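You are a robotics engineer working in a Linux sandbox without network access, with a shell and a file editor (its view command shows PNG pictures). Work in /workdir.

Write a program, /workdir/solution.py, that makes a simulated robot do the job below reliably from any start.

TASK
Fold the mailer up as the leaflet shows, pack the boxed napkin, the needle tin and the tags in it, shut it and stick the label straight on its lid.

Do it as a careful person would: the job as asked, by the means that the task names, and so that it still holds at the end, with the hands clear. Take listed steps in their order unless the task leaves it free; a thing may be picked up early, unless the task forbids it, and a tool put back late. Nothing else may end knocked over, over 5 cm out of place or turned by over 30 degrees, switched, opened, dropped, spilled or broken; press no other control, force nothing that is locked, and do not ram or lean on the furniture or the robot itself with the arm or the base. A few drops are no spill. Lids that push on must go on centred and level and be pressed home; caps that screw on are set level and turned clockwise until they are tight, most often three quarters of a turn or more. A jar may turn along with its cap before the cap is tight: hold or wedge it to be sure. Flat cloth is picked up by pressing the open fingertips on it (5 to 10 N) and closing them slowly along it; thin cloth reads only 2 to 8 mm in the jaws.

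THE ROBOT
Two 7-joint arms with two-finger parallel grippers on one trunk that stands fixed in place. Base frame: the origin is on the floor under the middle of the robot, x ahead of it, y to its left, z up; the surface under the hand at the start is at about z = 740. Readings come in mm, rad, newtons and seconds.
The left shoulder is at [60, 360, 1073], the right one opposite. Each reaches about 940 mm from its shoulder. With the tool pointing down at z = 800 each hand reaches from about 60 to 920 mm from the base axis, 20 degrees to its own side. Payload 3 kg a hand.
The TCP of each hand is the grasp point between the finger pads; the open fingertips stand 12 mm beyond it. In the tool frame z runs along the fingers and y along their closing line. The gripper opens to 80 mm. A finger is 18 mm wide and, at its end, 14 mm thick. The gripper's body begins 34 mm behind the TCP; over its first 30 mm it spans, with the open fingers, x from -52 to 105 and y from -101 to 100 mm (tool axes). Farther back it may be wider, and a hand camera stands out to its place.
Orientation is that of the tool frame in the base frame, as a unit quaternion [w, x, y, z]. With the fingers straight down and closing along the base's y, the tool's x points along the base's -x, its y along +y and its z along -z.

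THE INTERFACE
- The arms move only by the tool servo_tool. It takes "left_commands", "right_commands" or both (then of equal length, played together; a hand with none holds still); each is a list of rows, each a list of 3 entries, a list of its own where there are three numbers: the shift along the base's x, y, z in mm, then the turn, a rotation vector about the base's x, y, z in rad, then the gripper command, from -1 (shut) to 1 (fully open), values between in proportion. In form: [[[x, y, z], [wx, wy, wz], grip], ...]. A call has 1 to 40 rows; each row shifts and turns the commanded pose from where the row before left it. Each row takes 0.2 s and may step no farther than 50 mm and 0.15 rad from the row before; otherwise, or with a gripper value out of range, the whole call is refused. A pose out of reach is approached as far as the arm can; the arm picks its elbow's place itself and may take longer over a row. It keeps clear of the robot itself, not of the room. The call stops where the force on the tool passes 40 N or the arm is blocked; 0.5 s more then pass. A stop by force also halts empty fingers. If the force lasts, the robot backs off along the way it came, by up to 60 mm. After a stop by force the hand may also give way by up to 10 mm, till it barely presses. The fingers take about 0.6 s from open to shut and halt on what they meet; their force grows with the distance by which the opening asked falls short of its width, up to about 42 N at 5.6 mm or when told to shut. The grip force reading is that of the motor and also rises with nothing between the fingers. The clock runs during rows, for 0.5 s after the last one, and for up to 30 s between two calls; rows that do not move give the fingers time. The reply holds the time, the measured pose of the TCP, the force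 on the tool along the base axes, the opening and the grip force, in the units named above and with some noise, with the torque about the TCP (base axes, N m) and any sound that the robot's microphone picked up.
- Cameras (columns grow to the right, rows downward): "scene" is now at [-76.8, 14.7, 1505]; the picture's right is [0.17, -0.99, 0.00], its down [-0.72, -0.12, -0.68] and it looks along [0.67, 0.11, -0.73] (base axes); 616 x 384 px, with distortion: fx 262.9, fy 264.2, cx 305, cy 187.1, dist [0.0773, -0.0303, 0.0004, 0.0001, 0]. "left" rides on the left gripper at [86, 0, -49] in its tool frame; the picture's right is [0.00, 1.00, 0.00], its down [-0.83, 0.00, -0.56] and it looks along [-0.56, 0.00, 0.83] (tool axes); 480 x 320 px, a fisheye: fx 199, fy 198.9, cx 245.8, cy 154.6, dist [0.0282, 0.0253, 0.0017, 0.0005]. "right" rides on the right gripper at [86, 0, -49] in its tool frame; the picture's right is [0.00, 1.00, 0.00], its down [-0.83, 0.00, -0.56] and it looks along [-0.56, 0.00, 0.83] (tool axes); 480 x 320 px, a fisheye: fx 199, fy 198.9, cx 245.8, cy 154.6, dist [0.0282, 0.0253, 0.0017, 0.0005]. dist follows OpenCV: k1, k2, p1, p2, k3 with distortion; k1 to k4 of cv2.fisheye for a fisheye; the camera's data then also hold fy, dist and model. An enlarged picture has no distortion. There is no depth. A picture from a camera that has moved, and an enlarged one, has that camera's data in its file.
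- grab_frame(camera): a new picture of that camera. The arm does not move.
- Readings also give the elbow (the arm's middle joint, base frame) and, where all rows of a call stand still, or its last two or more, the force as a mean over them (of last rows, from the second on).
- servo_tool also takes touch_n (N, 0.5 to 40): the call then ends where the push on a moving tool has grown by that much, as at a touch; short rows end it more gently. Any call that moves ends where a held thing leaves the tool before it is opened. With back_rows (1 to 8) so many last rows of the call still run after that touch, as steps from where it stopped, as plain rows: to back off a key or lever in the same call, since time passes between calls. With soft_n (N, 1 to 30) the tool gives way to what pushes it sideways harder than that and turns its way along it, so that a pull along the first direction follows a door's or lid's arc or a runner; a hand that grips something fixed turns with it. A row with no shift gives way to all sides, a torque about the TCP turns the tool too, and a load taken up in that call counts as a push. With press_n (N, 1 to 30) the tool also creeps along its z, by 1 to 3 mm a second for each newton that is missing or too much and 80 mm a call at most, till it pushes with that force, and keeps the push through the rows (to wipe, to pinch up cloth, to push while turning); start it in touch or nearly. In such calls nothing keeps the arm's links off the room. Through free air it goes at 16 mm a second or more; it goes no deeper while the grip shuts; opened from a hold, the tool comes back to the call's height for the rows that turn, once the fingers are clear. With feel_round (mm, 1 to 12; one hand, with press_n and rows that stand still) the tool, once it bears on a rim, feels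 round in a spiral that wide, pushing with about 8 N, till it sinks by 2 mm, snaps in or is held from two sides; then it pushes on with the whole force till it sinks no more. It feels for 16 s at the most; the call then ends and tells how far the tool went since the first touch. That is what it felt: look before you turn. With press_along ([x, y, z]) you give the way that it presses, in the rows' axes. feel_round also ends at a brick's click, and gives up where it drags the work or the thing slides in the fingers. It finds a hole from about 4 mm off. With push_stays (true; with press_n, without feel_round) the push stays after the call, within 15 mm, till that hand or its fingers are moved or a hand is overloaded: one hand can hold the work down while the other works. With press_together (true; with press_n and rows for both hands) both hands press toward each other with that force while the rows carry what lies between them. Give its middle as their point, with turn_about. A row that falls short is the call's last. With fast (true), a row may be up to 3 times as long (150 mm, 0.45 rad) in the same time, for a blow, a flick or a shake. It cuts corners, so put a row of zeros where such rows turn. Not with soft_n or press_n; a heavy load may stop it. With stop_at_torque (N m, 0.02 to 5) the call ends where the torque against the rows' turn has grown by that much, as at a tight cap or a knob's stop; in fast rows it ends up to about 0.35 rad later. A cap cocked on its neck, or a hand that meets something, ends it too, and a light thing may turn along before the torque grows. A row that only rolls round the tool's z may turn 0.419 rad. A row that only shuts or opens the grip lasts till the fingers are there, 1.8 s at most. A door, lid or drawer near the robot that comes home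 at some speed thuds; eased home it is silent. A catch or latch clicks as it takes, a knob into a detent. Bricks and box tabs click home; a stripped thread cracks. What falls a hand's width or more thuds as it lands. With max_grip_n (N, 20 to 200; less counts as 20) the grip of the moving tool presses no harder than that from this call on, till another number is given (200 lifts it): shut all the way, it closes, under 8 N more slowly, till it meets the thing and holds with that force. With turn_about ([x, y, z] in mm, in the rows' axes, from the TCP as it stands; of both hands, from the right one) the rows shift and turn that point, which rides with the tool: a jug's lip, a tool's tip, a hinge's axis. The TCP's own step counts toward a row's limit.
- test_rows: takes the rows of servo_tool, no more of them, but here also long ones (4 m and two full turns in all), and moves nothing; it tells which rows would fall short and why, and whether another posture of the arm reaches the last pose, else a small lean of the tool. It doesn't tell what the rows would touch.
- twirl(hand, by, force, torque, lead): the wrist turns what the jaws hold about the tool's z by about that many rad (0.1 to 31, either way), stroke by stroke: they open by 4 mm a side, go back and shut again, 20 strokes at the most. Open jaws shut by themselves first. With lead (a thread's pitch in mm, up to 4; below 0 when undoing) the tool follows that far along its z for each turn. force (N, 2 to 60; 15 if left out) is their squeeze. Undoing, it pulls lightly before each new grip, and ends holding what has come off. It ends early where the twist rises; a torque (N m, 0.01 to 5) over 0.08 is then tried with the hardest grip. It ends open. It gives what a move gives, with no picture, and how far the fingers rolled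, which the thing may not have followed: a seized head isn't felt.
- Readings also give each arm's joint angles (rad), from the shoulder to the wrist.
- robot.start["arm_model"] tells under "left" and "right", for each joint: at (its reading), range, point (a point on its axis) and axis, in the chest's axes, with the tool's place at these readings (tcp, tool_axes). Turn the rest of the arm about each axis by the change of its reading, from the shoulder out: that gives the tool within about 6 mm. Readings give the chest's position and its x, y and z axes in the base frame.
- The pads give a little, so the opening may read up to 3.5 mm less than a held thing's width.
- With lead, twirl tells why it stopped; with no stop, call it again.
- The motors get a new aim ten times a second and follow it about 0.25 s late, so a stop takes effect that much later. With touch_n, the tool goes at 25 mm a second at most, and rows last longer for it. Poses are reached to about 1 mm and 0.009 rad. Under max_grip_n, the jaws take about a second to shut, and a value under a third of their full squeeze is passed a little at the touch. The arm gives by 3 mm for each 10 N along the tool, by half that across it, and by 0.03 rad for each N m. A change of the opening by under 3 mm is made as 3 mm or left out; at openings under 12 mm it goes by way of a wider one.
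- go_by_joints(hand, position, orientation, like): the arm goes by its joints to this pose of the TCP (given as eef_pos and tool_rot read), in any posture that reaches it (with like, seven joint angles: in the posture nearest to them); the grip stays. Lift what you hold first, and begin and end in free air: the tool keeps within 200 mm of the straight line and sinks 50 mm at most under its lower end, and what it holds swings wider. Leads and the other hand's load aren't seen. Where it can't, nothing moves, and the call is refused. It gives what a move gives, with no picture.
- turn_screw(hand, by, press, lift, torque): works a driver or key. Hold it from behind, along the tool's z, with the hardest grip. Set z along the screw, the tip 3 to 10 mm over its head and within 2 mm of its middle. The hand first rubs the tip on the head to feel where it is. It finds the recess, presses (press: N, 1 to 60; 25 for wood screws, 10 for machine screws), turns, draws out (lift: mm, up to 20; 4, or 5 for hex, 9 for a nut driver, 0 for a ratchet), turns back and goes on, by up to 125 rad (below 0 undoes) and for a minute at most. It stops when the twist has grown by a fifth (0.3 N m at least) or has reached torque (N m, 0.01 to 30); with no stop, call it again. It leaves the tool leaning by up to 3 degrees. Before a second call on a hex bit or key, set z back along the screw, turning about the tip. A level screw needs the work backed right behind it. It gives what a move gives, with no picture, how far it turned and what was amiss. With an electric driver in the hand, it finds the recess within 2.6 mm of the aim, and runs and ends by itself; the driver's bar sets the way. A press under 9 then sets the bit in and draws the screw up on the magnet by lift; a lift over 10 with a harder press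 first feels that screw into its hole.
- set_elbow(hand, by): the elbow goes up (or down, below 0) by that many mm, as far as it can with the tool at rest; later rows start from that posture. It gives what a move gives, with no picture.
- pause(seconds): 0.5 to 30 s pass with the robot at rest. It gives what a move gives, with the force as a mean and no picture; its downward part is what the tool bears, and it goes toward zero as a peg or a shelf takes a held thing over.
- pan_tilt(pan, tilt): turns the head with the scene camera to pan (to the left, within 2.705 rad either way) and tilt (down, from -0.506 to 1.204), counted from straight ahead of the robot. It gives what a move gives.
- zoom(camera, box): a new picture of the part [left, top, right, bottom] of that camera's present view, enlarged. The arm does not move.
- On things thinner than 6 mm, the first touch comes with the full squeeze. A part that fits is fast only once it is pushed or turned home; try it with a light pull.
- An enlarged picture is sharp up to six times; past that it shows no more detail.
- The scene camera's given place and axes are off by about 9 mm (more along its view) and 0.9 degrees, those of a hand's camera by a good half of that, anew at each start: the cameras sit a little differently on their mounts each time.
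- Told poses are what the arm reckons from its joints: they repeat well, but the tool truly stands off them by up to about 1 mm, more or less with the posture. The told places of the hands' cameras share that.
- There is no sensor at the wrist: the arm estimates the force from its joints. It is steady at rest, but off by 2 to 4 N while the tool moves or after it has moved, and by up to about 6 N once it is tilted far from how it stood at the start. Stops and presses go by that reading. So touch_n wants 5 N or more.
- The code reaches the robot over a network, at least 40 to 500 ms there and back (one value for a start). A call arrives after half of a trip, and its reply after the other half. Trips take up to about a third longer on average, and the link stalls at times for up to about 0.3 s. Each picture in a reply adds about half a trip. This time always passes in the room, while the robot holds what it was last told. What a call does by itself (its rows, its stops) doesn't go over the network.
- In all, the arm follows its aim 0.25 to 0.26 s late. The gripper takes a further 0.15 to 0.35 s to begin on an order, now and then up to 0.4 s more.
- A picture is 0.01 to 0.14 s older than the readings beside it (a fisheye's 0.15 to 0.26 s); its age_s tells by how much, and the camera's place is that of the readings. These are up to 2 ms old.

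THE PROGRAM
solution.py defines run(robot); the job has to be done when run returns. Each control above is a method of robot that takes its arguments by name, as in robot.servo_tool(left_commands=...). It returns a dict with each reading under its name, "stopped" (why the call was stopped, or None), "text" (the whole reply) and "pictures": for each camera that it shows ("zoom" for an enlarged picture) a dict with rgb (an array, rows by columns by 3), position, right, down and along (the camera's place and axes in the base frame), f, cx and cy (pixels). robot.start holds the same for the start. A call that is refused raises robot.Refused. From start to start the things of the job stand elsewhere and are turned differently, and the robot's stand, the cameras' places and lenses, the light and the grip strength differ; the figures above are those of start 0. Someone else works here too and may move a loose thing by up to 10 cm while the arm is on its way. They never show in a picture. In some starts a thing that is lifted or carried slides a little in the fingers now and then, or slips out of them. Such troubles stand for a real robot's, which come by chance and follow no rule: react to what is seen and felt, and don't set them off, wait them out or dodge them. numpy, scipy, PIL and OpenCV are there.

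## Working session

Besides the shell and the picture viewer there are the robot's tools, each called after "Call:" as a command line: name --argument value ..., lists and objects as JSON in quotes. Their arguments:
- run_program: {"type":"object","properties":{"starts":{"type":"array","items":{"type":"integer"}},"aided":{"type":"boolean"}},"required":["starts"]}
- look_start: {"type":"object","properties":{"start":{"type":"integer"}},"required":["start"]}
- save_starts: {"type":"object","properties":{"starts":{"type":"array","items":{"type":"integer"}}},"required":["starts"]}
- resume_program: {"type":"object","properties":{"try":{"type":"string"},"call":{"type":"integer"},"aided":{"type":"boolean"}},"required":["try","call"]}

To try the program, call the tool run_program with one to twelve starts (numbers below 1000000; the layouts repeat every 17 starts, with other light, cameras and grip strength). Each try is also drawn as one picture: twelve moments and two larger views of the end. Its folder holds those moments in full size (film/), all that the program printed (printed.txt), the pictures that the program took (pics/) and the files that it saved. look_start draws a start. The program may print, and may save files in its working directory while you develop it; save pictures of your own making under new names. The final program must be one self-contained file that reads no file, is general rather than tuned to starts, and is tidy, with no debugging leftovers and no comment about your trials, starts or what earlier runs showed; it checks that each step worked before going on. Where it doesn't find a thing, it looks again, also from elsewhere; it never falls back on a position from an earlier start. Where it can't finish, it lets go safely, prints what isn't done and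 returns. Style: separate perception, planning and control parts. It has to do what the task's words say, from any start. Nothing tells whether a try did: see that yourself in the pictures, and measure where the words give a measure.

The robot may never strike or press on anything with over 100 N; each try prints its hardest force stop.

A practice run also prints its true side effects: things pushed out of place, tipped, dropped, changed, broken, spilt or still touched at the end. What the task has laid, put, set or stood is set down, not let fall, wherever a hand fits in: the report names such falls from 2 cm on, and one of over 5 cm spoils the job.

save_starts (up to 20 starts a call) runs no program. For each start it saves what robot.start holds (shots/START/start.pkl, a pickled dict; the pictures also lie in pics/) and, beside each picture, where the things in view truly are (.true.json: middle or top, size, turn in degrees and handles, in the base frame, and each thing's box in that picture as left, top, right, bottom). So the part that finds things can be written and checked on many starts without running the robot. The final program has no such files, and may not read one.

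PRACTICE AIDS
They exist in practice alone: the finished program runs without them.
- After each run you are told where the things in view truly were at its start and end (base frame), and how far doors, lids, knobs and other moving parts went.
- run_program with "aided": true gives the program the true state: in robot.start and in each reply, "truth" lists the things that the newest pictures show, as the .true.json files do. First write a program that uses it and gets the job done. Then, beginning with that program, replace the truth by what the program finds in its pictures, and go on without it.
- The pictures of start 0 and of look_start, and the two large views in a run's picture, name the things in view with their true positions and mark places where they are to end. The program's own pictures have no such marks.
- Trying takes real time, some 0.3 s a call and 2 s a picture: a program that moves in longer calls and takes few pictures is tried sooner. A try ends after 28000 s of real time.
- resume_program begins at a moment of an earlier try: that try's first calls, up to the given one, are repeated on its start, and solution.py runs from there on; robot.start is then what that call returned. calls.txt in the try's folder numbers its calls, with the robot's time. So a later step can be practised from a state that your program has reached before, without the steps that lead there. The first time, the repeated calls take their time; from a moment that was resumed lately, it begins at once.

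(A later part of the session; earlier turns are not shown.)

```bash
cd /workdir && cat src/p3_planning.py src/p4_moves.py
```

```text
# =============================================================================
# Planning: the hands and arms
# =============================================================================

TIP, CAMERA = (0.0, 0.0, 12.0), (86.0, 0.0, -49.0)
FINGER_HALF, FINGER_THICK, FINGER_POINTS = 8.7, 14.0, 20
WRIST_RADIUS, WRIST_BULGE = 58.0, 90.0
FINGERS_DOWN = np.array([[0.0, -1, 0], [-1, 0, 0], [0, 0, -1]])


def tool(spin=0.0, lean_x=0.0, lean_y=0.0):
    """Fingers down. At spin 0 they close along x and the camera looks toward y; the hand's body leans to x and y."""
    return rx(-lean_y) @ ry(lean_x) @ rz(spin) @ FINGERS_DOWN


def touching(point, axes, width=None, part=TIP):
    """The pose that puts a part of the hand (in tool axes) on the point."""
    return Pose(np.asarray(point, float) - axes @ np.asarray(part, float), axes, width)


def standing(point, axes, width=0.0):
    """The pose that puts the lowest edge or corner of the fingertips on the point."""
    low = -np.sign(axes[2, :2]) * (np.abs(axes[2, :2]) > 0.03) * (FINGER_HALF, width / 2 + FINGER_THICK)
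    return touching(point, axes, width, (*low, TIP[2]))


def hand_points(pose):
    """Points on the outside of a hand: fingers, body, back box, camera and wrist."""
    half = (pose.width or 0.0) / 2
    points = np.concatenate([
        grid((-9, 9), (-half - 14, -half, half, half + 14), (12, 0)),
        grid((-10, 10), (-half - 25, half + 25), (-15,)),
        grid((-23, 23), np.linspace(-101, 101, 9), (-34,)),
        grid((-30, 30), np.linspace(-101, 101, 5), (-52, -100)),
        grid((-54,), (-20, 20), (-47, -84)),
        grid((77, 110), (-15, 15), (-49, -85)),
        grid((-35, 35), (-35, 35), (-150, -220))])
    return pose.position + points @ pose.axes.T


def lowest(pose):
    return hand_points(pose)[:, 2].min()


class Stance(NamedTuple):
    """An arm's span from shoulder to wrist, and its wrist's bend (as a sine), roll and housing (by its two ends)."""

    span: np.ndarray
    bend: np.ndarray
    roll: np.ndarray
    housing: np.ndarray


class Arm:
    """An arm's kinematics, from the model that the robot gives."""

    def __init__(self, start, hand):
        model = start["arm_model"][hand]
        chest, axes = np.array(start["chest position"]), np.array(start["chest axes"])
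        self.rest, self.limits = np.array(model["at"]), np.array(model["range"])
        self.points, self.axes = chest + np.array(model["point"]) @ axes, np.array(model["axis"]) @ axes
        self.tcp, self.tool = chest + np.array(model["tcp"]) @ axes, (np.array(model["tool_axes"]) @ axes).T
        self.mirror = 1 if hand == "left" else -1
        self.shoulder, elbow, wrist = self.points[[1, 3, 5]]
        self.upper_arm, self.forearm = np.linalg.norm(elbow - self.shoulder), np.linalg.norm(wrist - elbow)
        self.hand_length = (self.tcp - wrist) @ self.tool[:, 2]
        self.wrist_offset = np.linalg.norm(np.cross(self.tcp - wrist, self.tool[:, 2]))

    def forward(self, angles):
        rotation, shift, points, axes = np.eye(3), np.zeros(3), [], []
        for point, axis, angle in zip(self.points, self.axes, np.degrees(angles - self.rest)):
            points.append(rotation @ point + shift)
            axes.append(rotation @ axis)
            step = turn(axis, angle)
            shift, rotation = shift + rotation @ (point - step @ point), rotation @ step
        return Pose(rotation @ self.tcp + shift, rotation @ self.tool), np.array(points), np.array(axes)

    def solve(self, pose, angles, margin=0.05):
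        """Joint angles near the given ones that reach the pose, or None."""
        low, high = self.limits[:, 0] + margin, self.limits[:, 1] - margin
        angles = np.clip(angles, low, high)
        for _ in range(40):
            now, points, axes = self.forward(angles)
            error = np.concatenate([(pose.position - now.position) / 300,
                                    cv2.Rodrigues(pose.axes @ now.axes.T)[0].ravel()])
            if np.abs(error).max() < 2e-3:
                return angles
            jacobian = np.hstack([np.cross(axes, now.position - points) / 300, axes]).T
            for _ in range(2):
                step = jacobian.T @ np.linalg.solve(jacobian @ jacobian.T + 2e-3 * np.eye(6), error)
                jacobian[:, (angles + step < low) | (angles + step > high)] = 0
            angles = np.clip(angles + step * min(1.0, 0.4 / max(np.abs(step).max(), 1e-9)), low, high)
        return None

    def room(self, angles):
        """How far the joints are from their stops, and the elbow and wrist from being stretched or low, in rad."""
        points = self.forward(angles)[1]
        stretch = self.upper_arm + self.forearm - np.linalg.norm(points[5] - self.shoulder)
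        return min(np.abs(angles[:, None] - self.limits).min(), stretch / 100,
                   (points[3, 2] - self.shoulder[2] + 60) / 300, (points[5, 2] - TABLE_Z - 100) / 100)

    def upright(self, positions, axes):
        """How the arm stands for the poses, with its elbow up."""
        along = axes[..., 2]
        flange = positions - self.hand_length * along - self.shoulder
        radial = unit(flange * (1, 1, 0))

        def across(direction):
            return unit(direction - (direction * along).sum(-1, keepdims=True) * along)

        wrist = flange - self.wrist_offset * across(radial)
        span = np.linalg.norm(wrist, axis=-1)
        corner = (span ** 2 + self.forearm ** 2 - self.upper_arm ** 2) / (2 * span * self.forearm)
        pitch = (np.arcsin(wrist[..., 2] / span) - np.arccos(np.clip(corner, -1, 1)))[..., None]
        forearm = np.cos(pitch) * unit(wrist * (1, 1, 0)) + np.sin(pitch) * np.array([0, 0, 1])
        side = across(forearm + 0.3 * radial)
        roll = -self.mirror * np.arctan2((side * axes[..., 1]).sum(-1), -(side * axes[..., 0]).sum(-1))
        middle = self.limits[6].mean()
        joint = self.shoulder + flange - self.wrist_offset * side
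        return Stance(span, (forearm * across(radial)).sum(-1), middle + wrap(roll - middle, 2 * np.pi),
                      np.stack([joint, joint + WRIST_BULGE * np.cross(side, along)], -2))

    def strain(self, positions, axes):
        """0 for poses in easy reach, and over 1 where they get out of reach."""
        span, bend, roll, _ = self.upright(positions, axes)
        roll_room = np.diff(self.limits[6])[0] / 2 - np.abs(roll - self.limits[6].mean())
        shortfalls = ((span - (self.upper_arm + self.forearm - 32)) / 25, (265 - span) / 35,
                      (-0.15 - bend) / 0.25, (0.2 - roll_room) / 0.15)
        return sum(np.maximum(shortfall, 0) ** 2 for shortfall in shortfalls)

    def posture(self, pose):
        """Roughly the joint angles for the pose with the elbow up."""
        x, y, _ = pose.position - self.hand_length * pose.axes[:, 2] - self.shoulder
        return np.array([-self.mirror * np.arctan2(y, x), 0.3, 0, 2.1, 0, 0.9, self.upright(*pose[:2]).roll])


# =============================================================================
# Planning: the ways of the hands round the card, in the mailer's frame
# =============================================================================

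SIDES = {"left": -1, "right": 1}
OTHER = {"left": "right", "right": "left"}


class Task(NamedTuple):
    """A piece of work: where the mailer best lies for it, the hands' key poses and the spots that need the table.

    The leeway is by how many degrees the mailer may well lie otherwise.
    """

    nominal: Frame
    poses: list
    borne: list = ()
    leeway: float = 14.0


def between(points, count):
    """Evenly spaced points along each leg of a polyline, without its start."""
    points = np.array(points, float)
    return [a + (b - a) * k / count for a, b in zip(points, points[1:]) for k in range(1, count + 1)]


class Flap:
    """Fingertip poses round a flap that lies flat, by the angle to which it is lifted about its crease."""

    def __init__(self, crease, heading, length, width):
        self.crease, self.axes = np.array([*crease, 0.0]), rz(heading + 90)
        self.heading, self.length, self.width = heading, length, width
        self.outward = -self.axes[:, 1]

    def pose(self, inward, height, lean, part=(-FINGER_HALF, 0, TIP[2])):
        return touching(self.crease + self.axes @ (0, inward, height), self.axes @ tool(0, 0, -lean), self.width, part)

    def shifted(self, inward):
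        return Flap((self.crease - inward * self.outward)[:2], self.heading, self.length, self.width)

    def _edge(self, angle):
        return -self.length * cos(angle) - 1.5 * sin(angle), 1.5 - 1.5 * cos(angle) + self.length * sin(angle)

    def at_edge(self, angle, push, height):
        """The fingertips' side against the flap's edge."""
        inward, up = self._edge(angle)
        return self.pose(inward + push, up + height, -1.5)

    def stroke(self, top, push, height):
        """Up to an angle. The push along the flap keeps its crease on the table."""
        return [self.at_edge(angle, push * np.interp(angle, (0, 25, 38, 50), (1, 1.25, 1.15, 0.7)), height)
                for angle in np.linspace(0, top, top // 4)[1:]]

    def off_edge(self, angle):
        return self.pose(-(self.length + 8) * cos(angle), (self.length + 8) * sin(angle), -1.5)

    def under(self, angle, lean, push):
        """The fingers reaching down past the edge, which slides on them."""
        inward, up = self._edge(angle)
        return self.pose(inward + push + 18 * sin(lean), max(up - 18 * cos(lean), 1 + 17.4 * sin(lean)), lean)

    def on_face(self, angle, radius, lean):
        """The fingertips against the flap's outer face."""
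        off = 1.5 + FINGER_HALF * abs(sin(angle + lean))
        inward, up = -radius * cos(angle) - off * sin(angle), 1.5 + radius * sin(angle) - off * cos(angle)
        return self.pose(inward, up, lean, TIP)


class Crease(NamedTuple):
    """How one hand folds a flap past its place, so that it springs back to rest, while the other holds the card."""

    panel: str
    hand: str
    flap: Flap
    hold: Pose
    end: float
    rest: float
    radius: float
    leans: tuple

    def ready(self):
        return {self.hand: self.flap.at_edge(0, -9, 0), OTHER[self.hand]: self.hold}

    def sweep(self):
        ways = [(20, -6)] + [(angle, 0.5) for angle in range(20, 77, 5)]
        return [self.flap.under(angle, self.leans[0], push) for angle, push in ways]

    def over(self):
        return [self.flap.on_face(angle, np.interp(angle, (80, 130), (self.flap.length - 18, self.radius)),
                                  np.interp(angle, (80, 125), self.leans))
                for angle in np.linspace(80, self.end, int((self.end - 80) / 7) + 2)]

    def pressed(self, beyond, depth):
        return self.flap.on_face(self.end + beyond, self.radius, self.leans[1]).raised(-depth)

    def release(self):
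        return [self.flap.on_face(angle, self.radius + 2, self.leans[1])
                for angle in np.linspace(self.end - 20, self.rest - 18, 5)]

    def task(self, nominal):
        poses = [(self.hand, pose) for pose in (self.ready()[self.hand], self.sweep()[-1], self.over()[-1])]
        spots = [pose.position + pose.axes @ (0, side * (pose.width / 2 + 7), 12)
                 for pose in self.ready().values() for side in (-1, 1)]
        return Task(nominal, poses + [(OTHER[self.hand], self.hold)], spots)


def holding(x, y, axes, width):
    return standing((x, y, Mailer.CARD), axes, width)


CREASES = {crease.panel: crease for crease in (
    Crease("left inner", "left", Flap((-158, 0), 180, 65.5, 44), holding(55, 0, tool(90, 25), 50),
           end=170, rest=90, radius=42, leans=(0, 0)),
    Crease("right inner", "right", Flap((158, 0), 0, 65.5, 44), holding(-15, 0, tool(-90, -8), 50),
           end=170, rest=90, radius=42, leans=(0, 20)),
    Crease("right wing", "right", Flap((77, 175), 0, 56.4, 2), holding(-45, 175, tool(-90, -25), 40),
           end=170, rest=95, radius=38, leans=(0, 25)),
    Crease("left wing", "left", Flap((-77, 175), 180, 56.4, 2), holding(45, 175, tool(90, 25), 2),
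           end=170, rest=95, radius=38, leans=(0, 25)),
    Crease("tuck", "left", Flap((0, 216.4), 90, 60, 44), holding(0, 138, tool(0, 0, -25), 50),
           end=122, rest=67, radius=40, leans=(22, 25)),
    Crease("front", "right", Flap((0, -51.5), -90, 65, 44), holding(0, 38, tool(-180, 0, 25), 50),
           end=150, rest=88, radius=46, leans=(22, 28)))}
FRONT_STOP = Flap((-25, -51.5), -90, 65, 44)


def in_corner(sx, sy, axes, slack=3.0):
    """Shut fingers on the table in the notch between an ear and an outer wall of the flat blank."""
    face = grid(np.linspace(-FINGER_HALF, FINGER_HALF, 5), np.linspace(-14, 14, 5), [TIP[2]]) @ axes.T
    floor = face[:, 2].min()
    extent = (face[face[:, 2] < floor + 2, :2] * (sx, sy)).min(0)
    return Pose(np.array([*((np.array([132.4, 52.5]) + slack - extent) * (sx, sy)), -floor]), axes, 0.0)


def on_inner_wall(hand, lean=0.0, width=0.0):
    """A pinch on the upright inner wall of the hand's side, while the outer wall lies flat."""
    side = SIDES[hand]
    point = side * (159.5 + 34.5 * sin(lean)), 0, 1.5 + 34.5 * cos(lean) - lean / 3
    return touching(point, tool(0, side * lean), width)


def handles(folds):
    """The hands and open poses by which the mailer can be held, as far as it is folded."""
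    if folds.get("left outer"):
        return [(hand, touching((0, -51.5, 53), tool(spin), 24.0)) for hand in HANDS for spin in (-90, 90)]
    return [(hand, on_inner_wall(hand, width=50.0)) for hand in HANDS if folds.get(hand + " inner")]


def on_wing(back, lid, tilt=0.0, x=-77.0, height=22.0, width=0.0, spin=-180):
    """A pinch on a folded wing, which steers the lid and the back wall by their angles."""
    hinge = np.array([x, 51.5 + 65 * cos(back), 1.5 + 65 * sin(back)])
    return Pose(hinge + rx(back + lid) @ (0, 50, height), rx(back + lid + tilt) @ tool(spin), width)


def wing_path(*angles):
    return [on_wing(*way) for way in between(angles, 4)]


def wing_grip(hand, back=82.0, lid=-88.0):
    """Open fingers round the wing of the hand's side, with the back wall about upright."""
    return on_wing(back, lid, 10 - back - lid, SIDES[hand] * 73, 36, 50, spin=0)


# Angles of back wall, lid and hand. The lid's crease takes a torque, so the hand tilts on by what the pads give.
Z_CREASING = (40, 0, 0), (27, -12, 0), (27, -24, -5), (28, -34, -12), (35, -45, -14), (65, -72, -12)
Z_HALF = 34, -42, -8
Z_FOLDING = (65, -70, -8), (95, -98, -8), (130, -122, -4), (162, -146, 0)
Z_RETURN = (162, -146, 0), (130, -122, 0), (100, -92, 0)
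Z_STAGES = [{"back": back, "lid": lid}
            for back, lid in ((85, -88), (62, -66), (42, -46), (25, -28), (20, 0), (12, 22), (0, 0))]


def stages(panel, *angles):
    return [{panel: angle} for angle in angles]


LID_STAGES = stages("lid", 90, 65, 40, 10, -30, -88)


class Ear:
    """One finger wipes an ear of an upright wall inward, and then presses it onto that wall."""

    RADIUS = 32.0

    def __init__(self, hand, end):
        self.sx, self.sy = SIDES[hand], 1 if end == "back" else -1
        self.panel, self.wall, self.wall_rest = f"{hand} {end} ear", end, 69 if end == "back" else 76
        self.width = 62.0 if end == "back" else 32.0
        self.crease = np.array([self.sx * 85, self.sy * 51.5, 0])

    def _point(self, angle, radius, off):
        """The finger rises as the ear crosses the tab's slot, and lifts it so that it does not catch there."""
        height = np.interp(angle, (55, 115, 176), (32, 45, 38))
        return self.crease + (self.sx, self.sy, 0) * (rz(-angle) @ (radius, off, 0)) + (0, 0, height)

    def wipe(self, angle, off=1.5, width=None):
        width = width or (self.width if self.sy > 0 else np.interp(angle, (60, 90), (16, self.width)))
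        return touching(self._point(angle, self.RADIUS, off - width / 2), tool(self.sx * self.sy * (90 - angle)), width)

    def press(self, angle):
        radius = self.RADIUS - np.interp(angle, (90, 130, 172), (FINGER_HALF, 4, 2))
        point = self._point(angle, radius, 1.5) - (self.sx * self.width / 2, self.sy * FINGER_HALF, 0)
        return touching(point, tool(), self.width)

    def leaning_out(self):
        """Tip an upright wall outward first, or its ear would scrape along the floor."""
        return [touching((self.sx * 35, self.sy * y, z), tool(), self.width)
                for y, z in ((25, 110), (25, 45), (40, 45), *[(60, 45)] * 12, (30, 45), (30, 110))]

    def ready(self):
        return self.wipe(0, 50, 76)

    def close_in(self):
        ways = (42, 68), (34, 62), (26, 46), (18, 32)
        return [self.wipe(0, off, max(width, self.width)) for off, width in ways] + [self.wipe(0, 10), self.wipe(0)]

    def quarter(self):
        return [self.wipe(angle) for angle in range(10, 91, 10)]

    def over(self):
        return [self.press(angle) for angle in (90, *range(90, 180, 8))] + [self.press(176).shifted(y=self.sy * 7)]

    def release(self):
        return [self.press(angle) for angle in range(170, 89, -20)]


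class Side:
    """Raising an outer wall, rolling its inner wall in over the ears and pressing the tab home."""

    def __init__(self, hand):
        self.side = SIDES[hand]

    def lift(self, angle, lean, width=0.0, reach=36.0):
        """A pinch on the inner wall, with the outer wall at the angle."""
        x, z = 88.2 + 72.1 * cos(angle) - reach * sin(lean), 1.5 + 72.1 * sin(angle) + reach * cos(lean)
        return touching((self.side * x, 22, z), tool(0, -self.side * lean), width)

    def outer_finger(self, x, z, width, lean=0.0):
        return touching((self.side * x, 6, z), tool(0, self.side * lean), width, (0, -self.side * width / 2, TIP[2]))

    def palm(self, z, lean, width):
        return touching((self.side * 84, 6, z), tool(0, self.side * lean), width, (0, 0, -34))

    def front_hold(self, angle=91.0, width=0.0):
        """The other hand's pinch on the front wall."""
        tilt = rx(90 - angle)
        point = (0, -51.5, 1.5) + tilt @ (-self.side * 48, 0, 44.5)
        return touching(point, tilt @ tool(self.side * 90, -self.side * 34), width)

    def raising(self):
        return [self.lift(angle, min(0, (40 - angle) * 0.6)) for angle in range(8, 89, 8)]

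    def _inner_finger(self, x, z):
        return self.outer_finger(x + FINGER_THICK + 62, z, 62)

    def behind(self):
        return [self._inner_finger(165, 140), self._inner_finger(165, 98)]

    def rolling(self):
        return [self._inner_finger(x, z) for x, z in ((110, 100), (60, 100), (42, 92), (32, 78))]

    def straddling(self):
        return [self.outer_finger(31 + FINGER_THICK + width, z, width)
                for z, width in ((60, 62), (50, 52), (40, 46), (29, 45))]

    def regaining(self):
        """Straddling a wall that has been rolled in before and has sprung back."""
        return [self.outer_finger(*way) for way in ((200, 120, 62, 35), (200, 38, 62, 35), (91, 45, 62, 35),
                                                    (91, 42, 56, 18), (90, 29, 45, 2))]

    def squeezing(self):
        return [self.outer_finger(90, 29, width, 2) for width in (45, 40, 35, 30, 25, 20, 15, 15)]


def round_lid(angle, radius, edge, lean=0.0):
    """The back (1) or front (-1) edge of the shut fingertips about the lid's hinge. Angle 0 is straight back."""
    return touching((0, 51.5 + radius * cos(angle), 66.5 + radius * sin(angle)), tool(-90, 0, lean), 0.0,
                    (0, FINGER_THICK * edge, TIP[2]))


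def beside_wing(hand, lid, gap):
    """The edge of the shut fingertips at a gap from the outer face of an upright wing."""
    side = SIDES[hand]
    point = (side * (78.5 + gap), 51.5, 66.5) + rx(90 + lid) @ (0, 60, 42)
    return touching(point, tool(side * 90, side * 22), 0.0, (-FINGER_HALF, 0, TIP[2]))


def on_lid(z):
    """The hand's flank on the lid's front, with the fingers before the box."""
    return touching((0, -56, z), tool(-90, 0, -2), 0.0, (0, 25, -34))


LID_LIFTING = [round_lid(angle, radius, -1) for angle, radius in ((16, 150), (18, 125), (23, 106))]
LID_FOLDING = [round_lid(angle, np.interp(angle, (23, 90, 140), (106, 104, 103)), np.interp(angle, (75, 125), (-1, 1)))
               for angle in np.linspace(23, 160, 22)[1:]]
LID_RETURN = [round_lid(angle, 105, 1) for angle in (150, 135, 120, 105)] + [round_lid(105, 150, 1)]
LID_TUCKING = [round_lid(angle, radius, 1, lean) for angle, radius, lean in (
    (112, 150, 0), (116, 120, 0), (122, 100, 0), (128, 90, 0), (140, 90, 0), (150, 90, 0), (160, 90, -5),
    (170, 90, -10), (177, 91, -10), (178, 106, -6))]
WALL_HOLD = touching((89.7, 0, 68), tool(90, 35), 66.0, (-1, 0, TIP[2]))


class Grip(NamedTuple):
    """A way to take an item, in its own frame: where along it, the hand's spin, and its lean about the closing line."""

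    item: Block
    offset: float
    spin: float
    lean: float = 0.0

    DEPTH = 6.0

    @property
    def span(self):
        return self.item.width if self.spin % 180 else self.item.length

    def at(self, height, width):
        point = self.offset, 0, height + FINGER_HALF * abs(sin(self.lean)) / 2
        return touching(point, tool(self.spin) @ ry(self.lean), width)

    def around(self, room=20.0):
        return self.at(max(self.item.bottom + self.DEPTH, BOARD_TOP + 2.5), self.span + room)

    def in_box(self, level, turned):
        """Over the stack of items. The hand's body has to stay above the walls."""
        grip = self._replace(offset=-self.offset, spin=self.spin + 180) if turned else self
        return grip.at(max(24, Mailer.CARD + level * ITEM_HEIGHT + self.DEPTH + 1), 0.0)


def grips(item, offsets, leans=(0,)):
    if item.length > 80:
        return [Grip(item, *way) for way in itertools.product(offsets, (-90, 90), leans)]
    return [Grip(item, 0, *way) for way in itertools.product((-90, 90, 0, 180), leans)]


class Shift(NamedTuple):
    """A way to move an item to a better spot: the hand's first and last pose in its frame, and whether it grips."""

    cost: float
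    start: Pose
    end: Pose
    gripped: bool
    goal: Frame


def pushing(item, heading, distance, spin, lean_along, lean_across):
    """Shut fingers behind an item, and where they have pushed it by the distance."""
    behind = (item.width if heading % 180 else item.length) / 2 + FINGER_THICK
    axes = rz(heading) @ tool(spin, lean_along, lean_across)
    height = BOARD_TOP + 2.5 + np.abs(axes[2, :2]) @ (FINGER_HALF, FINGER_THICK)
    return [touching(rz(heading) @ (x - behind, 0, height), axes, 0.0) for x in (-10, distance)]


LABEL_PLACE = np.array([20.0, 1.5, LID_TOP])


class LabelGrip(NamedTuple):
    """A nearly level hand that pinches a label's free end and bends it upward.

    The hand comes askew by the slant, and the middle of its pads is at x and y on the label.
    """

    slant: float
    x: float
    y: float = -30.0

    @property
    def slope(self):
        return np.interp(abs(self.slant), (0, 25, 45, 60), (30, 33, 40, 46))

    @property
    def hang(self):
        return self.slope + 7 * cos(self.slope)

    def _at(self, point, width):
        axes = max((rx(-self.slope) @ rz(self.slant) @ tool(spin, 0, -90) for spin in (90, -90)),
                   key=lambda axes: axes[2, 0])
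        return touching(point + np.array([self.x, 0, 0]), axes, width, (0, 0, 5))

    def at_feeder(self, y, z, width=0.0):
        return self._at((0, self.y + y, FEEDER_TOP + z), width)

    def taking(self):
        return [self.at_feeder(*way) for way in ((-40, 130, 36), (-35, 4, 36), (0, 3, 36), (10, 130))]

    def _round_far_edge(self, angle, chord):
        return LABEL_PLACE + (0, LABEL_LENGTH / 2 - 1, 0) + rx(-angle) @ (0, chord * (self.y - LABEL_LENGTH / 2), 0)

    def held(self, height):
        """The pose with the label's far edge at the height over its place."""
        return self._at(self._round_far_edge(self.hang, 1.0), 0.0).raised(height)

    def held_plane(self, height):
        """The middle and the axes of the label in that pose."""
        axes = rx(-self.hang)
        return self._round_far_edge(self.hang, 1.0) + (0, 0, height) - self.y * axes[:, 1], axes

    def landing(self):
        """The pads circle the far edge, so that the label settles on the lid from there."""
        return [self._at(self._round_far_edge(angle, chord), 0.0)
                for angle, chord in zip(np.linspace(self.hang, 19, 5), np.linspace(1, 0.95, 5))]

    def loosed(self, width, back=0.0):
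        """The last pose of the landing, with the upper finger raised."""
        return self.landing()[-1].opened(width).shifted(*rx(-self.slope) @ (0, 0, width / 2) - (0, back, 0))

    def laying(self):
        return [self.held(110), self.landing()[-1], self.loosed(12, 55)]

    def slipped(self, label):
        """The grip, given the frame in which the label shows in its plane."""
        x, y, _ = label.to_local(BASE.to_base((self.x, self.y, 0)))
        return LabelGrip(self.slant - label.yaw, x, y)

    def watch(self):
        """The other hand's camera facing the held label, clear of this hand."""
        return touching(LABEL_PLACE + rz(self.slant) @ (0, 145, 175), rz(self.slant) @ tool(90, -30, 25), 0.0, CAMERA)

    def pin(self, z):
        """The other hand's fingertips on the label's far end."""
        return standing(LABEL_PLACE + (0, 28, z), rz(self.slant) @ tool(0, 0, 38))

    def waiting(self):
        return self.pin(20).drawn_back(75)


def dabs():
    """Presses all over the label, in its own frame. The lid gives a little toward its front."""
    return [touching((x, y, LID_TOP + z), tool(), 0.0) for y in (30, 15, 0, -15, -30) for x in (-12, 12)
            for z in (3, y / 25 - 6, y / 25 - 6, y / 25 - 6, 3)]


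def crease_task(nominal, *panels):
    tasks = [CREASES[panel].task(nominal) for panel in panels]
    return Task(nominal, sum((task.poses for task in tasks), []), sum((task.borne for task in tasks), []))


def back_task():
    front = CREASES["front"].task(Frame(500, 220, -35))
    wing = [("left", on_wing(*angles)) for angles in ((0, 0), Z_CREASING[-2], Z_FOLDING[-1])]
    return front._replace(poses=front.poses + wing + [("right", FRONT_STOP.pose(-14, 12, 30))])


def ears_task(hand):
    poses = [(hand, pose) for ear in (Ear(hand, "back"), Ear(hand, "front"))
             for pose in (ear.ready(), ear.wipe(90), ear.press(176))]
    nominal = Frame(500, 215, -65) if hand == "right" else Frame(500, 230, -105)
    return Task(nominal, poses + [(OTHER[hand], on_inner_wall(OTHER[hand], 12))], [(0, 0, 0)])


def side_task(hand):
    side = Side(hand)
    poses = side.lift(0, 0, 50), side.raising()[-1], side.behind()[-1], side.palm(55, -5, 8)
    holds = [(OTHER[hand], side.front_hold(82, 50)), *((either, wing_grip(either)) for either in HANDS)]
    return Task(Frame(530, 210, -90), [(hand, pose) for pose in poses] + holds, grid((-88, 88), (-35,), (0,)))


def wings_task():
    poses = [(hand, beside_wing(hand, -88, 22)) for hand in HANDS]
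    return Task(Frame(530, 210, -90), poses, grid((-88, 88), (-35,), (0,)))


def box_task(label_grip):
    """Packing, shutting and labelling. The box is turned so that the hand with the label can come to it."""
    poses = [("left", pose) for pose in (LID_LIFTING[0], LID_TUCKING[-2], on_lid(63))]
    poses += [("left", pose) for pose in (label_grip.watch(), label_grip.waiting(), label_grip.pin(0))]
    poses += [("right", WALL_HOLD), ("right", touching((20, 0, 24), tool(90), 55))]
    yaw = -90 + np.clip(label_grip.slant, -25, 15) - label_grip.slant
    return Task(Frame(540, 200, yaw), poses, grid((-30, 88), (-40,), (0,)), leeway=4.0)
```

```bash
cd /workdir && cat src/p5_planner.py src/p6_control.py src/p9_run.py
```

```text
# =============================================================================
# Planning: where to work, and how to take things
# =============================================================================

class Planner:
    """Weighs poses by the arms' reach and by the room that the hands and the card have."""

    def __init__(self, arms, room, things):
        self.arms, self.room, self.things = arms, room, things

    def crowding(self, points, margin, blocks=None, radius=0.0):
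        """0 for a set of points or balls that has the margin all round, and 1 where it touches."""
        gap = self.room.clearance(points).min(-1)
        for block in self.things.values() if blocks is None else blocks:
            gap = np.minimum(gap, block.distance(points).min(-1))
        return (np.maximum(margin + radius - gap, 0) / margin) ** 2

    def hand_cost(self, hand, pose, frames, margin=20.0, blocks=None):
        """What speaks against a pose, in each row of frames."""
        points = to_base_all(frames, np.vstack([pose.position, pose.position + pose.axes.T, hand_points(pose)]))
        axes = np.swapaxes(points[:, 1:4] - points[:, :1], 1, 2)
        housing = self.arms[hand].upright(points[:, 0], axes).housing
        return (self.arms[hand].strain(points[:, 0], axes) + self.crowding(points[:, 4:], margin, blocks)
                + self.crowding(housing, margin, blocks, WRIST_RADIUS))

    def card_cost(self, frames, folds):
        """What speaks against the mailer lying in each row of frames."""
        rim = Mailer(folds).rim()
        middle = to_base_all(frames, [rim.mean(0)])[:, 0, 0]
        overhang = np.maximum(self.room.edge + 75 - middle, 0)
        return self.crowding(to_base_all(frames, rim[::4]), 15.0) + (overhang / 25) ** 2

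    def task_cost(self, task, frames, folds):
        cost = self.card_cost(frames, folds)
        cost += (np.maximum(self.room.edge + 22 - to_base_all(frames, task.borne)[..., 0].min(1), 0) / 20) ** 2
        return cost + sum(self.hand_cost(hand, pose, frames) for hand, pose in task.poses)

    def placement(self, task, folds, now):
        """Where the mailer is to lie for the task: now, if that is about as good as any place."""
        def cost(frames):
            off = np.column_stack([frames[:, :2] - task.nominal[:2], wrap(frames[:, 2] - task.nominal.yaw)])
            way = sum(self.card_cost(np.array([now.toward(Frame(*frame), share) for frame in frames]), folds)
                      for share in (0.4, 0.7))
            return ((off / (70, 70, task.leeway)) ** 2).sum(1) + 6 * self.task_cost(task, frames, folds) + way

        frames = task.nominal + grid(np.arange(-75, 126, 25), np.arange(-100, 126, 25), np.arange(-24, 25, 8))
        frames = frames[cost(frames).argmin()] + grid((-16, -8, 0, 8, 16), (-16, -8, 0, 8, 16), (-5, -2.5, 0, 2.5, 5))
        costs = cost(frames)
        return now if cost(np.array([now]))[0] < costs.min() + 0.7 else Frame(*frames[costs.argmin()])

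    def cage(self, now, goal):
        """A pose for each hand, in opposite notches of the flat blank, that can take it to the goal."""
        way = np.array([now.toward(goal, share) for share in np.linspace(0, 1, 5)])
        options = []
        for diagonal in (-1, 1):
            chosen, total = {}, 0.0
            for hand, side in SIDES.items():
                away = unit(now.to_local(self.arms[hand].shoulder)[:2])
                poses = [(in_corner(side, side * diagonal, tool(spin, *(lean * away))), lean)
                         for spin in (0, 90, 180, 270) for lean in (0, 12, 24)]
                costs = [self.hand_cost(hand, pose, way).max() + lean / 25 + 0.1 * self._twist(hand, pose, way)
                         for pose, lean in poses]
                chosen[hand], total = poses[np.argmin(costs)][0], total + min(costs)
            options.append((total, diagonal, chosen))
        return min(options)[2]

    def _twist(self, hand, pose, way):
        """How far the wrist is rolled from the middle of its range on a way; a jump over its stop counts heavily."""
        arm = self.arms[hand]
        rolls = np.array([arm.posture(Frame(*frame).place(pose))[6] for frame in way])
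        return np.abs(rolls - arm.limits[6].mean()).max() + 100 * (np.ptp(rolls) > np.pi)

    def carrier(self, now, goal, handles):
        """The one of the handles (hand, pose) by which the mailer can best be slid to the goal."""
        way = np.array([now.toward(goal, share) for share in np.linspace(0, 1, 4)])
        return min(handles, key=lambda handle: self.hand_cost(*handle, way).max() + 0.05 * self._twist(*handle, way))

    def posture(self, hand, poses):
        """Joint angles for the first pose from which all can be reached in a row, and the least room on that way."""
        arm, best = self.arms[hand], (None, -1.0)
        for elbow, twist, roll in itertools.product((0, -0.7, 0.7), (0, -1.6, 1.6), (-2.3, -0.8, 0.7)):
            way = [arm.posture(poses[0]) * (1, 1, 0, 1, 0, 1, 0) + (-elbow, 0, elbow, 0, twist, 0, roll)]
            for pose in poses:
                if way[-1] is not None:
                    way.append(arm.solve(pose, way[-1]))
            if way[-1] is not None:
                joints = np.concatenate([arm.forward(angles)[1][3:] for angles in way[1:]])
                room = min(*map(arm.room, way[1:]), (self.room.clearance(joints).min() - 70) / 150)
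                best = max(best, (way[1], room), key=lambda option: option[1])
        return best

    def label_grip(self):
        """The slant at which the right hand can best take the label."""
        label = self.things["label"].frame

        def merit(grip):
            poses = [label.place(pose) for pose in grip.taking()]
            crowding = self.crowding(hand_points(poses[1])[None], 30.0, [])[0]
            room = min(self.posture("right", poses)[1], 0.4)
            return room - crowding - abs(grip.slant) / 300 - 0.1 * (grip.slant > 15)

        return max((LabelGrip(slant, slant / 4.5) for slant in (0, -15, 15, -30, 30, -45, 45, -55)), key=merit)


class Picker:
    """Plans how the right hand gets an item into the box."""

    def __init__(self, planner, name, box):
        self.planner, self.box, self.item = planner, box, planner.things[name]
        self.blocks = [block for other, block in planner.things.items() if other not in (name, "board")]
        self.blocks.append(open_box(box))
        self.grips = grips(self.item, (0, -10, 10, -20, 20))

    def _hand_cost(self, pose, frames):
        return 4 * self.planner.hand_cost("right", pose, frames, 14.0, self.blocks)

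    def _grip_costs(self, frames):
        return np.array([self._hand_cost(grip.around(), frames) + abs(grip.offset) / 200
                         + 0.2 * (grip.span > self.item.width) for grip in self.grips])

    def _way_costs(self, ways):
        """What speaks against sliding the item through each series of frames, and taking it up at its end."""
        board, rim, ends = self.planner.things["board"], self.item.rim(10.0)[0], ways[:, -1]
        swept = to_base_all(ways.reshape(-1, 3), np.column_stack([rim, np.ones(len(rim))])).reshape(len(ways), -1, 3)
        blocks = [block for block in self.blocks if block.bottom < self.item.top] + [board] * (self.item.bottom < 1)
        tipped = ((board.distance(to_base_all(ends, [(0, 0, 0)]))[:, 0] > -5.9)
                  & (board.distance(swept[:, -len(rim):]).min(1) < 0))
        length = np.linalg.norm(ends[:, :2] - self.item.frame[:2], axis=1)
        return (self._grip_costs(ends).min(0) + 0.3 * tipped + length / 400
                + 4 * self.planner.crowding(swept, 6.0, blocks) + 5 * (ends[:, 0] < self.planner.room.edge + 60))

    @staticmethod
    def _ways(start, shifts):
        return np.array([[start.moved(*(share * shift[:2])) for share in (0.1, 0.4, 0.7, 1)] for shift in shifts])

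    def grip(self):
        """The best upright grip where the item lies, and what speaks against it."""
        costs = self._grip_costs([self.item.frame])[:, 0]
        return self.grips[costs.argmin()], costs.min()

    def _pushes(self):
        for heading, distance in itertools.product((0, 90, 180, 270), (25, 50, 70, 85, 110)):
            way = self._ways(self.item.frame, [rz(heading) @ (distance, 0, 0)])
            cost = self._way_costs(way)[0]
            for spin, along, across in itertools.product((0, 180), (0, -15), (0, -12, 12, -24, 24)):
                poses = pushing(self.item, heading, distance, spin, along, across)
                yield Shift(cost + max(self._hand_cost(pose, [self.item.frame])[0] for pose in poses)
                            + (abs(along) + abs(across)) / 100, *poses, False, Frame(*way[0, -1]))

    def _drags(self):
        """A leaning hand reaches farther, and one that is set askew keeps clear of more; the item turns to fit it."""
        frame = self.item.frame
        shifts = [rz(heading) @ (distance, 0, 0) for heading in range(0, 360, 15)
                  for distance in (40, 70, 100, 135, 170, 210)]
        for offset, skew in itertools.product((-48, 48) if self.item.length > 80 else (0,), (-20, 0, 20)):
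            start = frame.moved(offset, 0, skew).moved(-offset, 0)
            ways = self._ways(start, shifts)
            way_costs = self._way_costs(ways) + abs(skew) / 60 + 0.3
            for grip in grips(self.item, [offset], (0, -15, 15, -30, 30, -40, 40)):
                pose = grip.around(30 if skew else 20)
                floor = 5.0 * (hand_points(pose)[FINGER_POINTS:, 2].min() < self.item.top)
                moving = self._hand_cost(grip.around(0), ways.reshape(-1, 3)).reshape(len(ways), -1).max(1)
                costs = way_costs + abs(grip.lean) / 100 + floor + np.maximum(self._hand_cost(pose, [start]), moving)
                goal = Frame(*ways[costs.argmin(), -1])
                yield Shift(costs.min(), frame.local(start.place(pose)), frame.local(goal.place(pose)), True, goal)

    def shift(self):
        """The push or drag that best frees the item."""
        return min(itertools.chain(self._pushes(), self._drags()), key=lambda shift: shift.cost)

    def turned(self, grip):
        """Is it easier on the wrist to turn the item round on its way into the box?"""
        arm = self.planner.arms["right"]
        roll = arm.posture(self.item.frame.place(grip.around()))[6]
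        poses = [self.box.place(grip.in_box(0, turned)) for turned in (False, True)]
        return bool(np.argmin([abs(arm.posture(pose)[6] - roll) + 5 * arm.strain(*pose[:2]) for pose in poses]))


# =============================================================================
# Control: moving the hands
# =============================================================================


class Motion:
    """Moves the hands through poses given in a work frame."""

    def __init__(self, robot):
        self.robot, self.state, self.frame = robot, robot.start, BASE
        self.arms = {hand: Arm(robot.start, hand) for hand in HANDS}
        self.aims = {hand: self.measured(hand).opened(min(80.0, self.width(hand))) for hand in HANDS}
        self.clicks = 0

    def call(self, control, **arguments):
        try:
            reply = getattr(self.robot, control)(**arguments)
        except self.robot.Refused as refusal:
            raise Trouble(f"{control} was refused: {refusal}") from None
        if "left_eef_pos" in reply:
            self.state = reply
        self.clicks += len(re.findall(r"heard:.*click", reply["text"]))
        return reply

    def measured(self, hand):
        w, x, y, z = self.state[hand + "_tool_rot"]
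        return Pose(np.array(self.state[hand + "_eef_pos"], float), Rotation.from_quat([x, y, z, w]).as_matrix())

    def width(self, hand):
        return self.state[hand + "_grip_width"]

    def joints(self, hand):
        return np.array(self.state[hand + "_joint angles"])

    def force(self, hand):
        return np.array(self.state[hand + "_ft_force"]) @ self.frame.axes

    def aim(self, hand):
        return self.frame.local(self.aims[hand])

    def lag(self, hand):
        """How far the hand is pushed off its aim."""
        return (self.measured(hand).position - self.aims[hand].position) @ self.frame.axes

    def where(self, hand, part=TIP):
        pose = self.frame.local(self.measured(hand))
        return pose.position + pose.axes @ part

    def hands_close(self):
        return np.linalg.norm(self.aims["left"].position - self.aims["right"].position) < 330

    def pause(self, seconds):
        self.call("pause", seconds=seconds)

    def _restart(self, hands=HANDS):
        """After a stop, the rows go on from where the hands are."""
        for hand in hands:
            self.aims[hand] = self.measured(hand).opened(self.aims[hand].width)

    def _rows(self, goals, step, turn_step):
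        """A pose for each row and hand, with the hands passing their goals in step."""
        rows = {hand: [self.aims[hand]] for hand in goals}
        for index in range(max(map(len, goals.values()))):
            legs = {}
            for hand, poses in goals.items():
                start, end = rows[hand][-1], poses[min(index, len(poses) - 1)]
                legs[hand] = (start, end.position - start.position,
                              Rotation.from_matrix(end.axes @ start.axes.T).as_rotvec(),
                              0.0 if end.width is None else end.width - start.width)
            count = 1 + int(max(max(np.linalg.norm(shift) / step, np.linalg.norm(twist) / turn_step)
                                for _, shift, twist, _ in legs.values()) - 1e-6)
            for hand, (start, shift, twist, opening) in legs.items():
                rows[hand] += [Pose(start.position + share * shift, turn(np.degrees(twist), share) @ start.axes,
                                    start.width + share * opening) for share in np.arange(1, count + 1) / count]
        return {hand: poses[1:] for hand, poses in rows.items()}

    def _play(self, rows, **options):
        commands = {}
        for hand, poses in rows.items():
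            commands[hand + "_commands"] = [
                [(end.position - start.position).tolist(),
                 Rotation.from_matrix(end.axes @ start.axes.T).as_rotvec().tolist(),
                 float(np.clip(end.width / 40 - 1, -1, 1))] for start, end in zip([self.aims[hand]] + poses, poses)]
        reply = self.call("servo_tool", **commands, **options)
        self.aims.update({hand: poses[-1] for hand, poses in rows.items()})
        if reply["stopped"]:
            self._restart()
        return reply

    def go(self, moves, step=40.0, turn_step=0.14, slack=16.0, pinching=None):
        """Move each hand through its pose or poses, at up to step mm a row. A brief jolt is passed slowly.

        The move ends if the pinching hand loses its card.
        """
        rows = self._rows({hand: [self.frame.place(pose) for pose in (poses if isinstance(poses, list) else [poses])]
                           for hand, poses in moves.items()}, step, turn_step)
        done, retries = 0, 2
        while done < min(map(len, rows.values())):
            before = dict(self.aims)
            reply = self._play({hand: poses[done:done + 40] for hand, poses in rows.items()})
            if "out of reach" in reply["text"]:
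                self._restart(moves)
                raise Trouble("a pose was out of reach")
            if not reply["stopped"]:
                done += 40
                continue
            if pinching and self.width(pinching) < 0.8:
                raise Trouble("the fingers lost the card")
            row = re.search(r"stopped in row (\d+)", reply["text"])
            done += max(0, int(row[1]) - 2) if row else 0
            before.update({hand: poses[done] for hand, poses in rows.items()})
            for hand in rows:
                self.aims[hand] = self.aims[hand].opened(before[hand].width)
            if not (retries and row) or "blocked" in reply["stopped"] or not self._creep(before, moves):
                raise Trouble(f"a move was stopped: {reply['stopped']}")
            retries -= 1
        if any(np.linalg.norm(self.lag(hand)) > slack for hand in moves):
            raise Trouble("a hand was held back")

    def _creep(self, poses, moving):
        """After a stop, ease the hands back to their poses, a holding hand first."""
        for hand in sorted(HANDS, key=lambda hand: hand in moving):
            if np.linalg.norm(poses[hand].position - self.aims[hand].position) < 25:
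                if self._play({hand: self._rows({hand: [poses[hand]]}, 1.2, 0.14)[hand][:40]})["stopped"]:
                    return False
        return True

    def grip(self, hand, width):
        """Open or shut the fingers where they are, and wait for them."""
        self.go({hand: [self.aim(hand).opened(width)] * 4}, slack=np.inf)

    def rise(self, hands, height, step=25.0):
        """Lift the hands straight up until no part of them is lower than the height."""
        lifts = {hand: height - lowest(self.aim(hand)) for hand in hands}
        moves = {hand: [self.aim(hand).raised(min(lift, 15)), self.aim(hand).raised(lift)]
                 for hand, lift in lifts.items() if lift > 2}
        if moves:
            self.go(moves, step=step)

    def swing(self, hand, pose, posture=None, splits=3):
        """Go to a pose in free air by the joints, in parts if there is no direct way."""
        arm, goal = self.arms[hand], self.frame.place(pose)
        x, y, z, w = Rotation.from_matrix(goal.axes).as_quat()
        like = arm.posture(goal) if posture is None else posture
        try:
            reply = self.call("go_by_joints", hand=hand, position=goal.position.tolist(), orientation=[w, x, y, z],
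                              like=like.tolist())
        except Trouble:
            if not splits:
                raise
            middle = (like + self.joints(hand)) / 2
            halfway = arm.forward(middle)[0]
            sag = ((self.aims[hand].position + goal.position) / 2 - halfway.position)[2]
            self.swing(hand, self.frame.local(halfway.raised(max(0, sag + 20))), middle, splits - 1)
            self.swing(hand, pose, like, splits - 1)
            return
        self.aims[hand] = goal.opened(self.aims[hand].width)
        if reply["stopped"]:
            self._restart()
            raise Trouble(f"a swing was stopped: {reply['stopped']}")


MISHAPS = (Trouble, ArithmeticError, ValueError)


class Step(NamedTuple):
    """A step of the job, and for each part of the card that it folds the stages from folded to not folded."""

    name: str
    action: object
    parts: list = []


def steps(bench):
    folding, packing, finishing = Folding(bench), Packing(bench), Finishing(bench)

    def flaps(*panels):
        return [stages(panel, CREASES[panel].rest, 40, 0) for panel in panels]

    def ears(hand):
        return [stages(f"{hand} {end} ear", 92, 35, -25) for end in ("front", "back")]

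    def side(hand):
        return [stages(hand + " outer", 89.5, 50, 0)]

    return [
        Step("find the things", bench.survey),
        Step("crease the left inner wall", folding.left_inner_wall, flaps("left inner")),
        Step("crease the right inner wall", folding.right_inner_wall, flaps("right inner")),
        Step("fold the lid's wings", folding.wings, flaps("right wing", "left wing")),
        Step("fold the tuck flap", folding.tuck_flap, flaps("tuck")),
        Step("raise the front and back walls", folding.front_and_back, flaps("front") + [Z_STAGES]),
        Step("fold the right ears in", folding.right_ears, ears("right")),
        Step("fold the left ears in", folding.left_ears, ears("left")),
        Step("lock the left wall", folding.left_side, side("left")),
        Step("lock the right wall", folding.right_side, side("right")),
        Step("tip the lid's wings in", finishing.set_wings),
        Step("set the box ready", packing.place_box),
        Step("pack the boxed napkin", packing.napkin),
        Step("pack the needle tin", packing.needle_tin),
        Step("pack the tags", packing.tags),
        Step("shut the lid", finishing.lid, [LID_STAGES]),
        Step("lay the label on the lid", finishing.lay_label),
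        Step("press the label on", finishing.press_label)]


def perform(bench, step, attempts=4):
    """Do a step and check it. After a mishap, get clear, look again and repeat it. Tells whether it is done."""
    for attempt in range(attempts):
        try:
            if attempt:
                bench.withdraw()
            if attempt and step.parts:
                bench.reassess(*step.parts)
            step.action()
            if step.parts:
                bench.confirm(*(part[:1] + part[2:] for part in step.parts))
            return True
        except MISHAPS as trouble:
            print(f"Trying to {step.name}: {trouble}.")
    return False


def leave(bench):
    """End with empty hands, clear of everything."""
    for _ in range(3):
        try:
            bench.withdraw()
            if bench.source:
                bench.put_back()
            bench.hover({}, BASE)
            return
        except MISHAPS as trouble:
            print(f"Trying to get the hands clear: {trouble}.")


def run(robot):
    bench = Bench(robot)
    remaining = steps(bench)
    while remaining and perform(bench, remaining[0]):
        remaining.pop(0)
    leave(bench)
    print("Not done: " + "; ".join(step.name for step in remaining) + "." if remaining else "The job is done.")
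```

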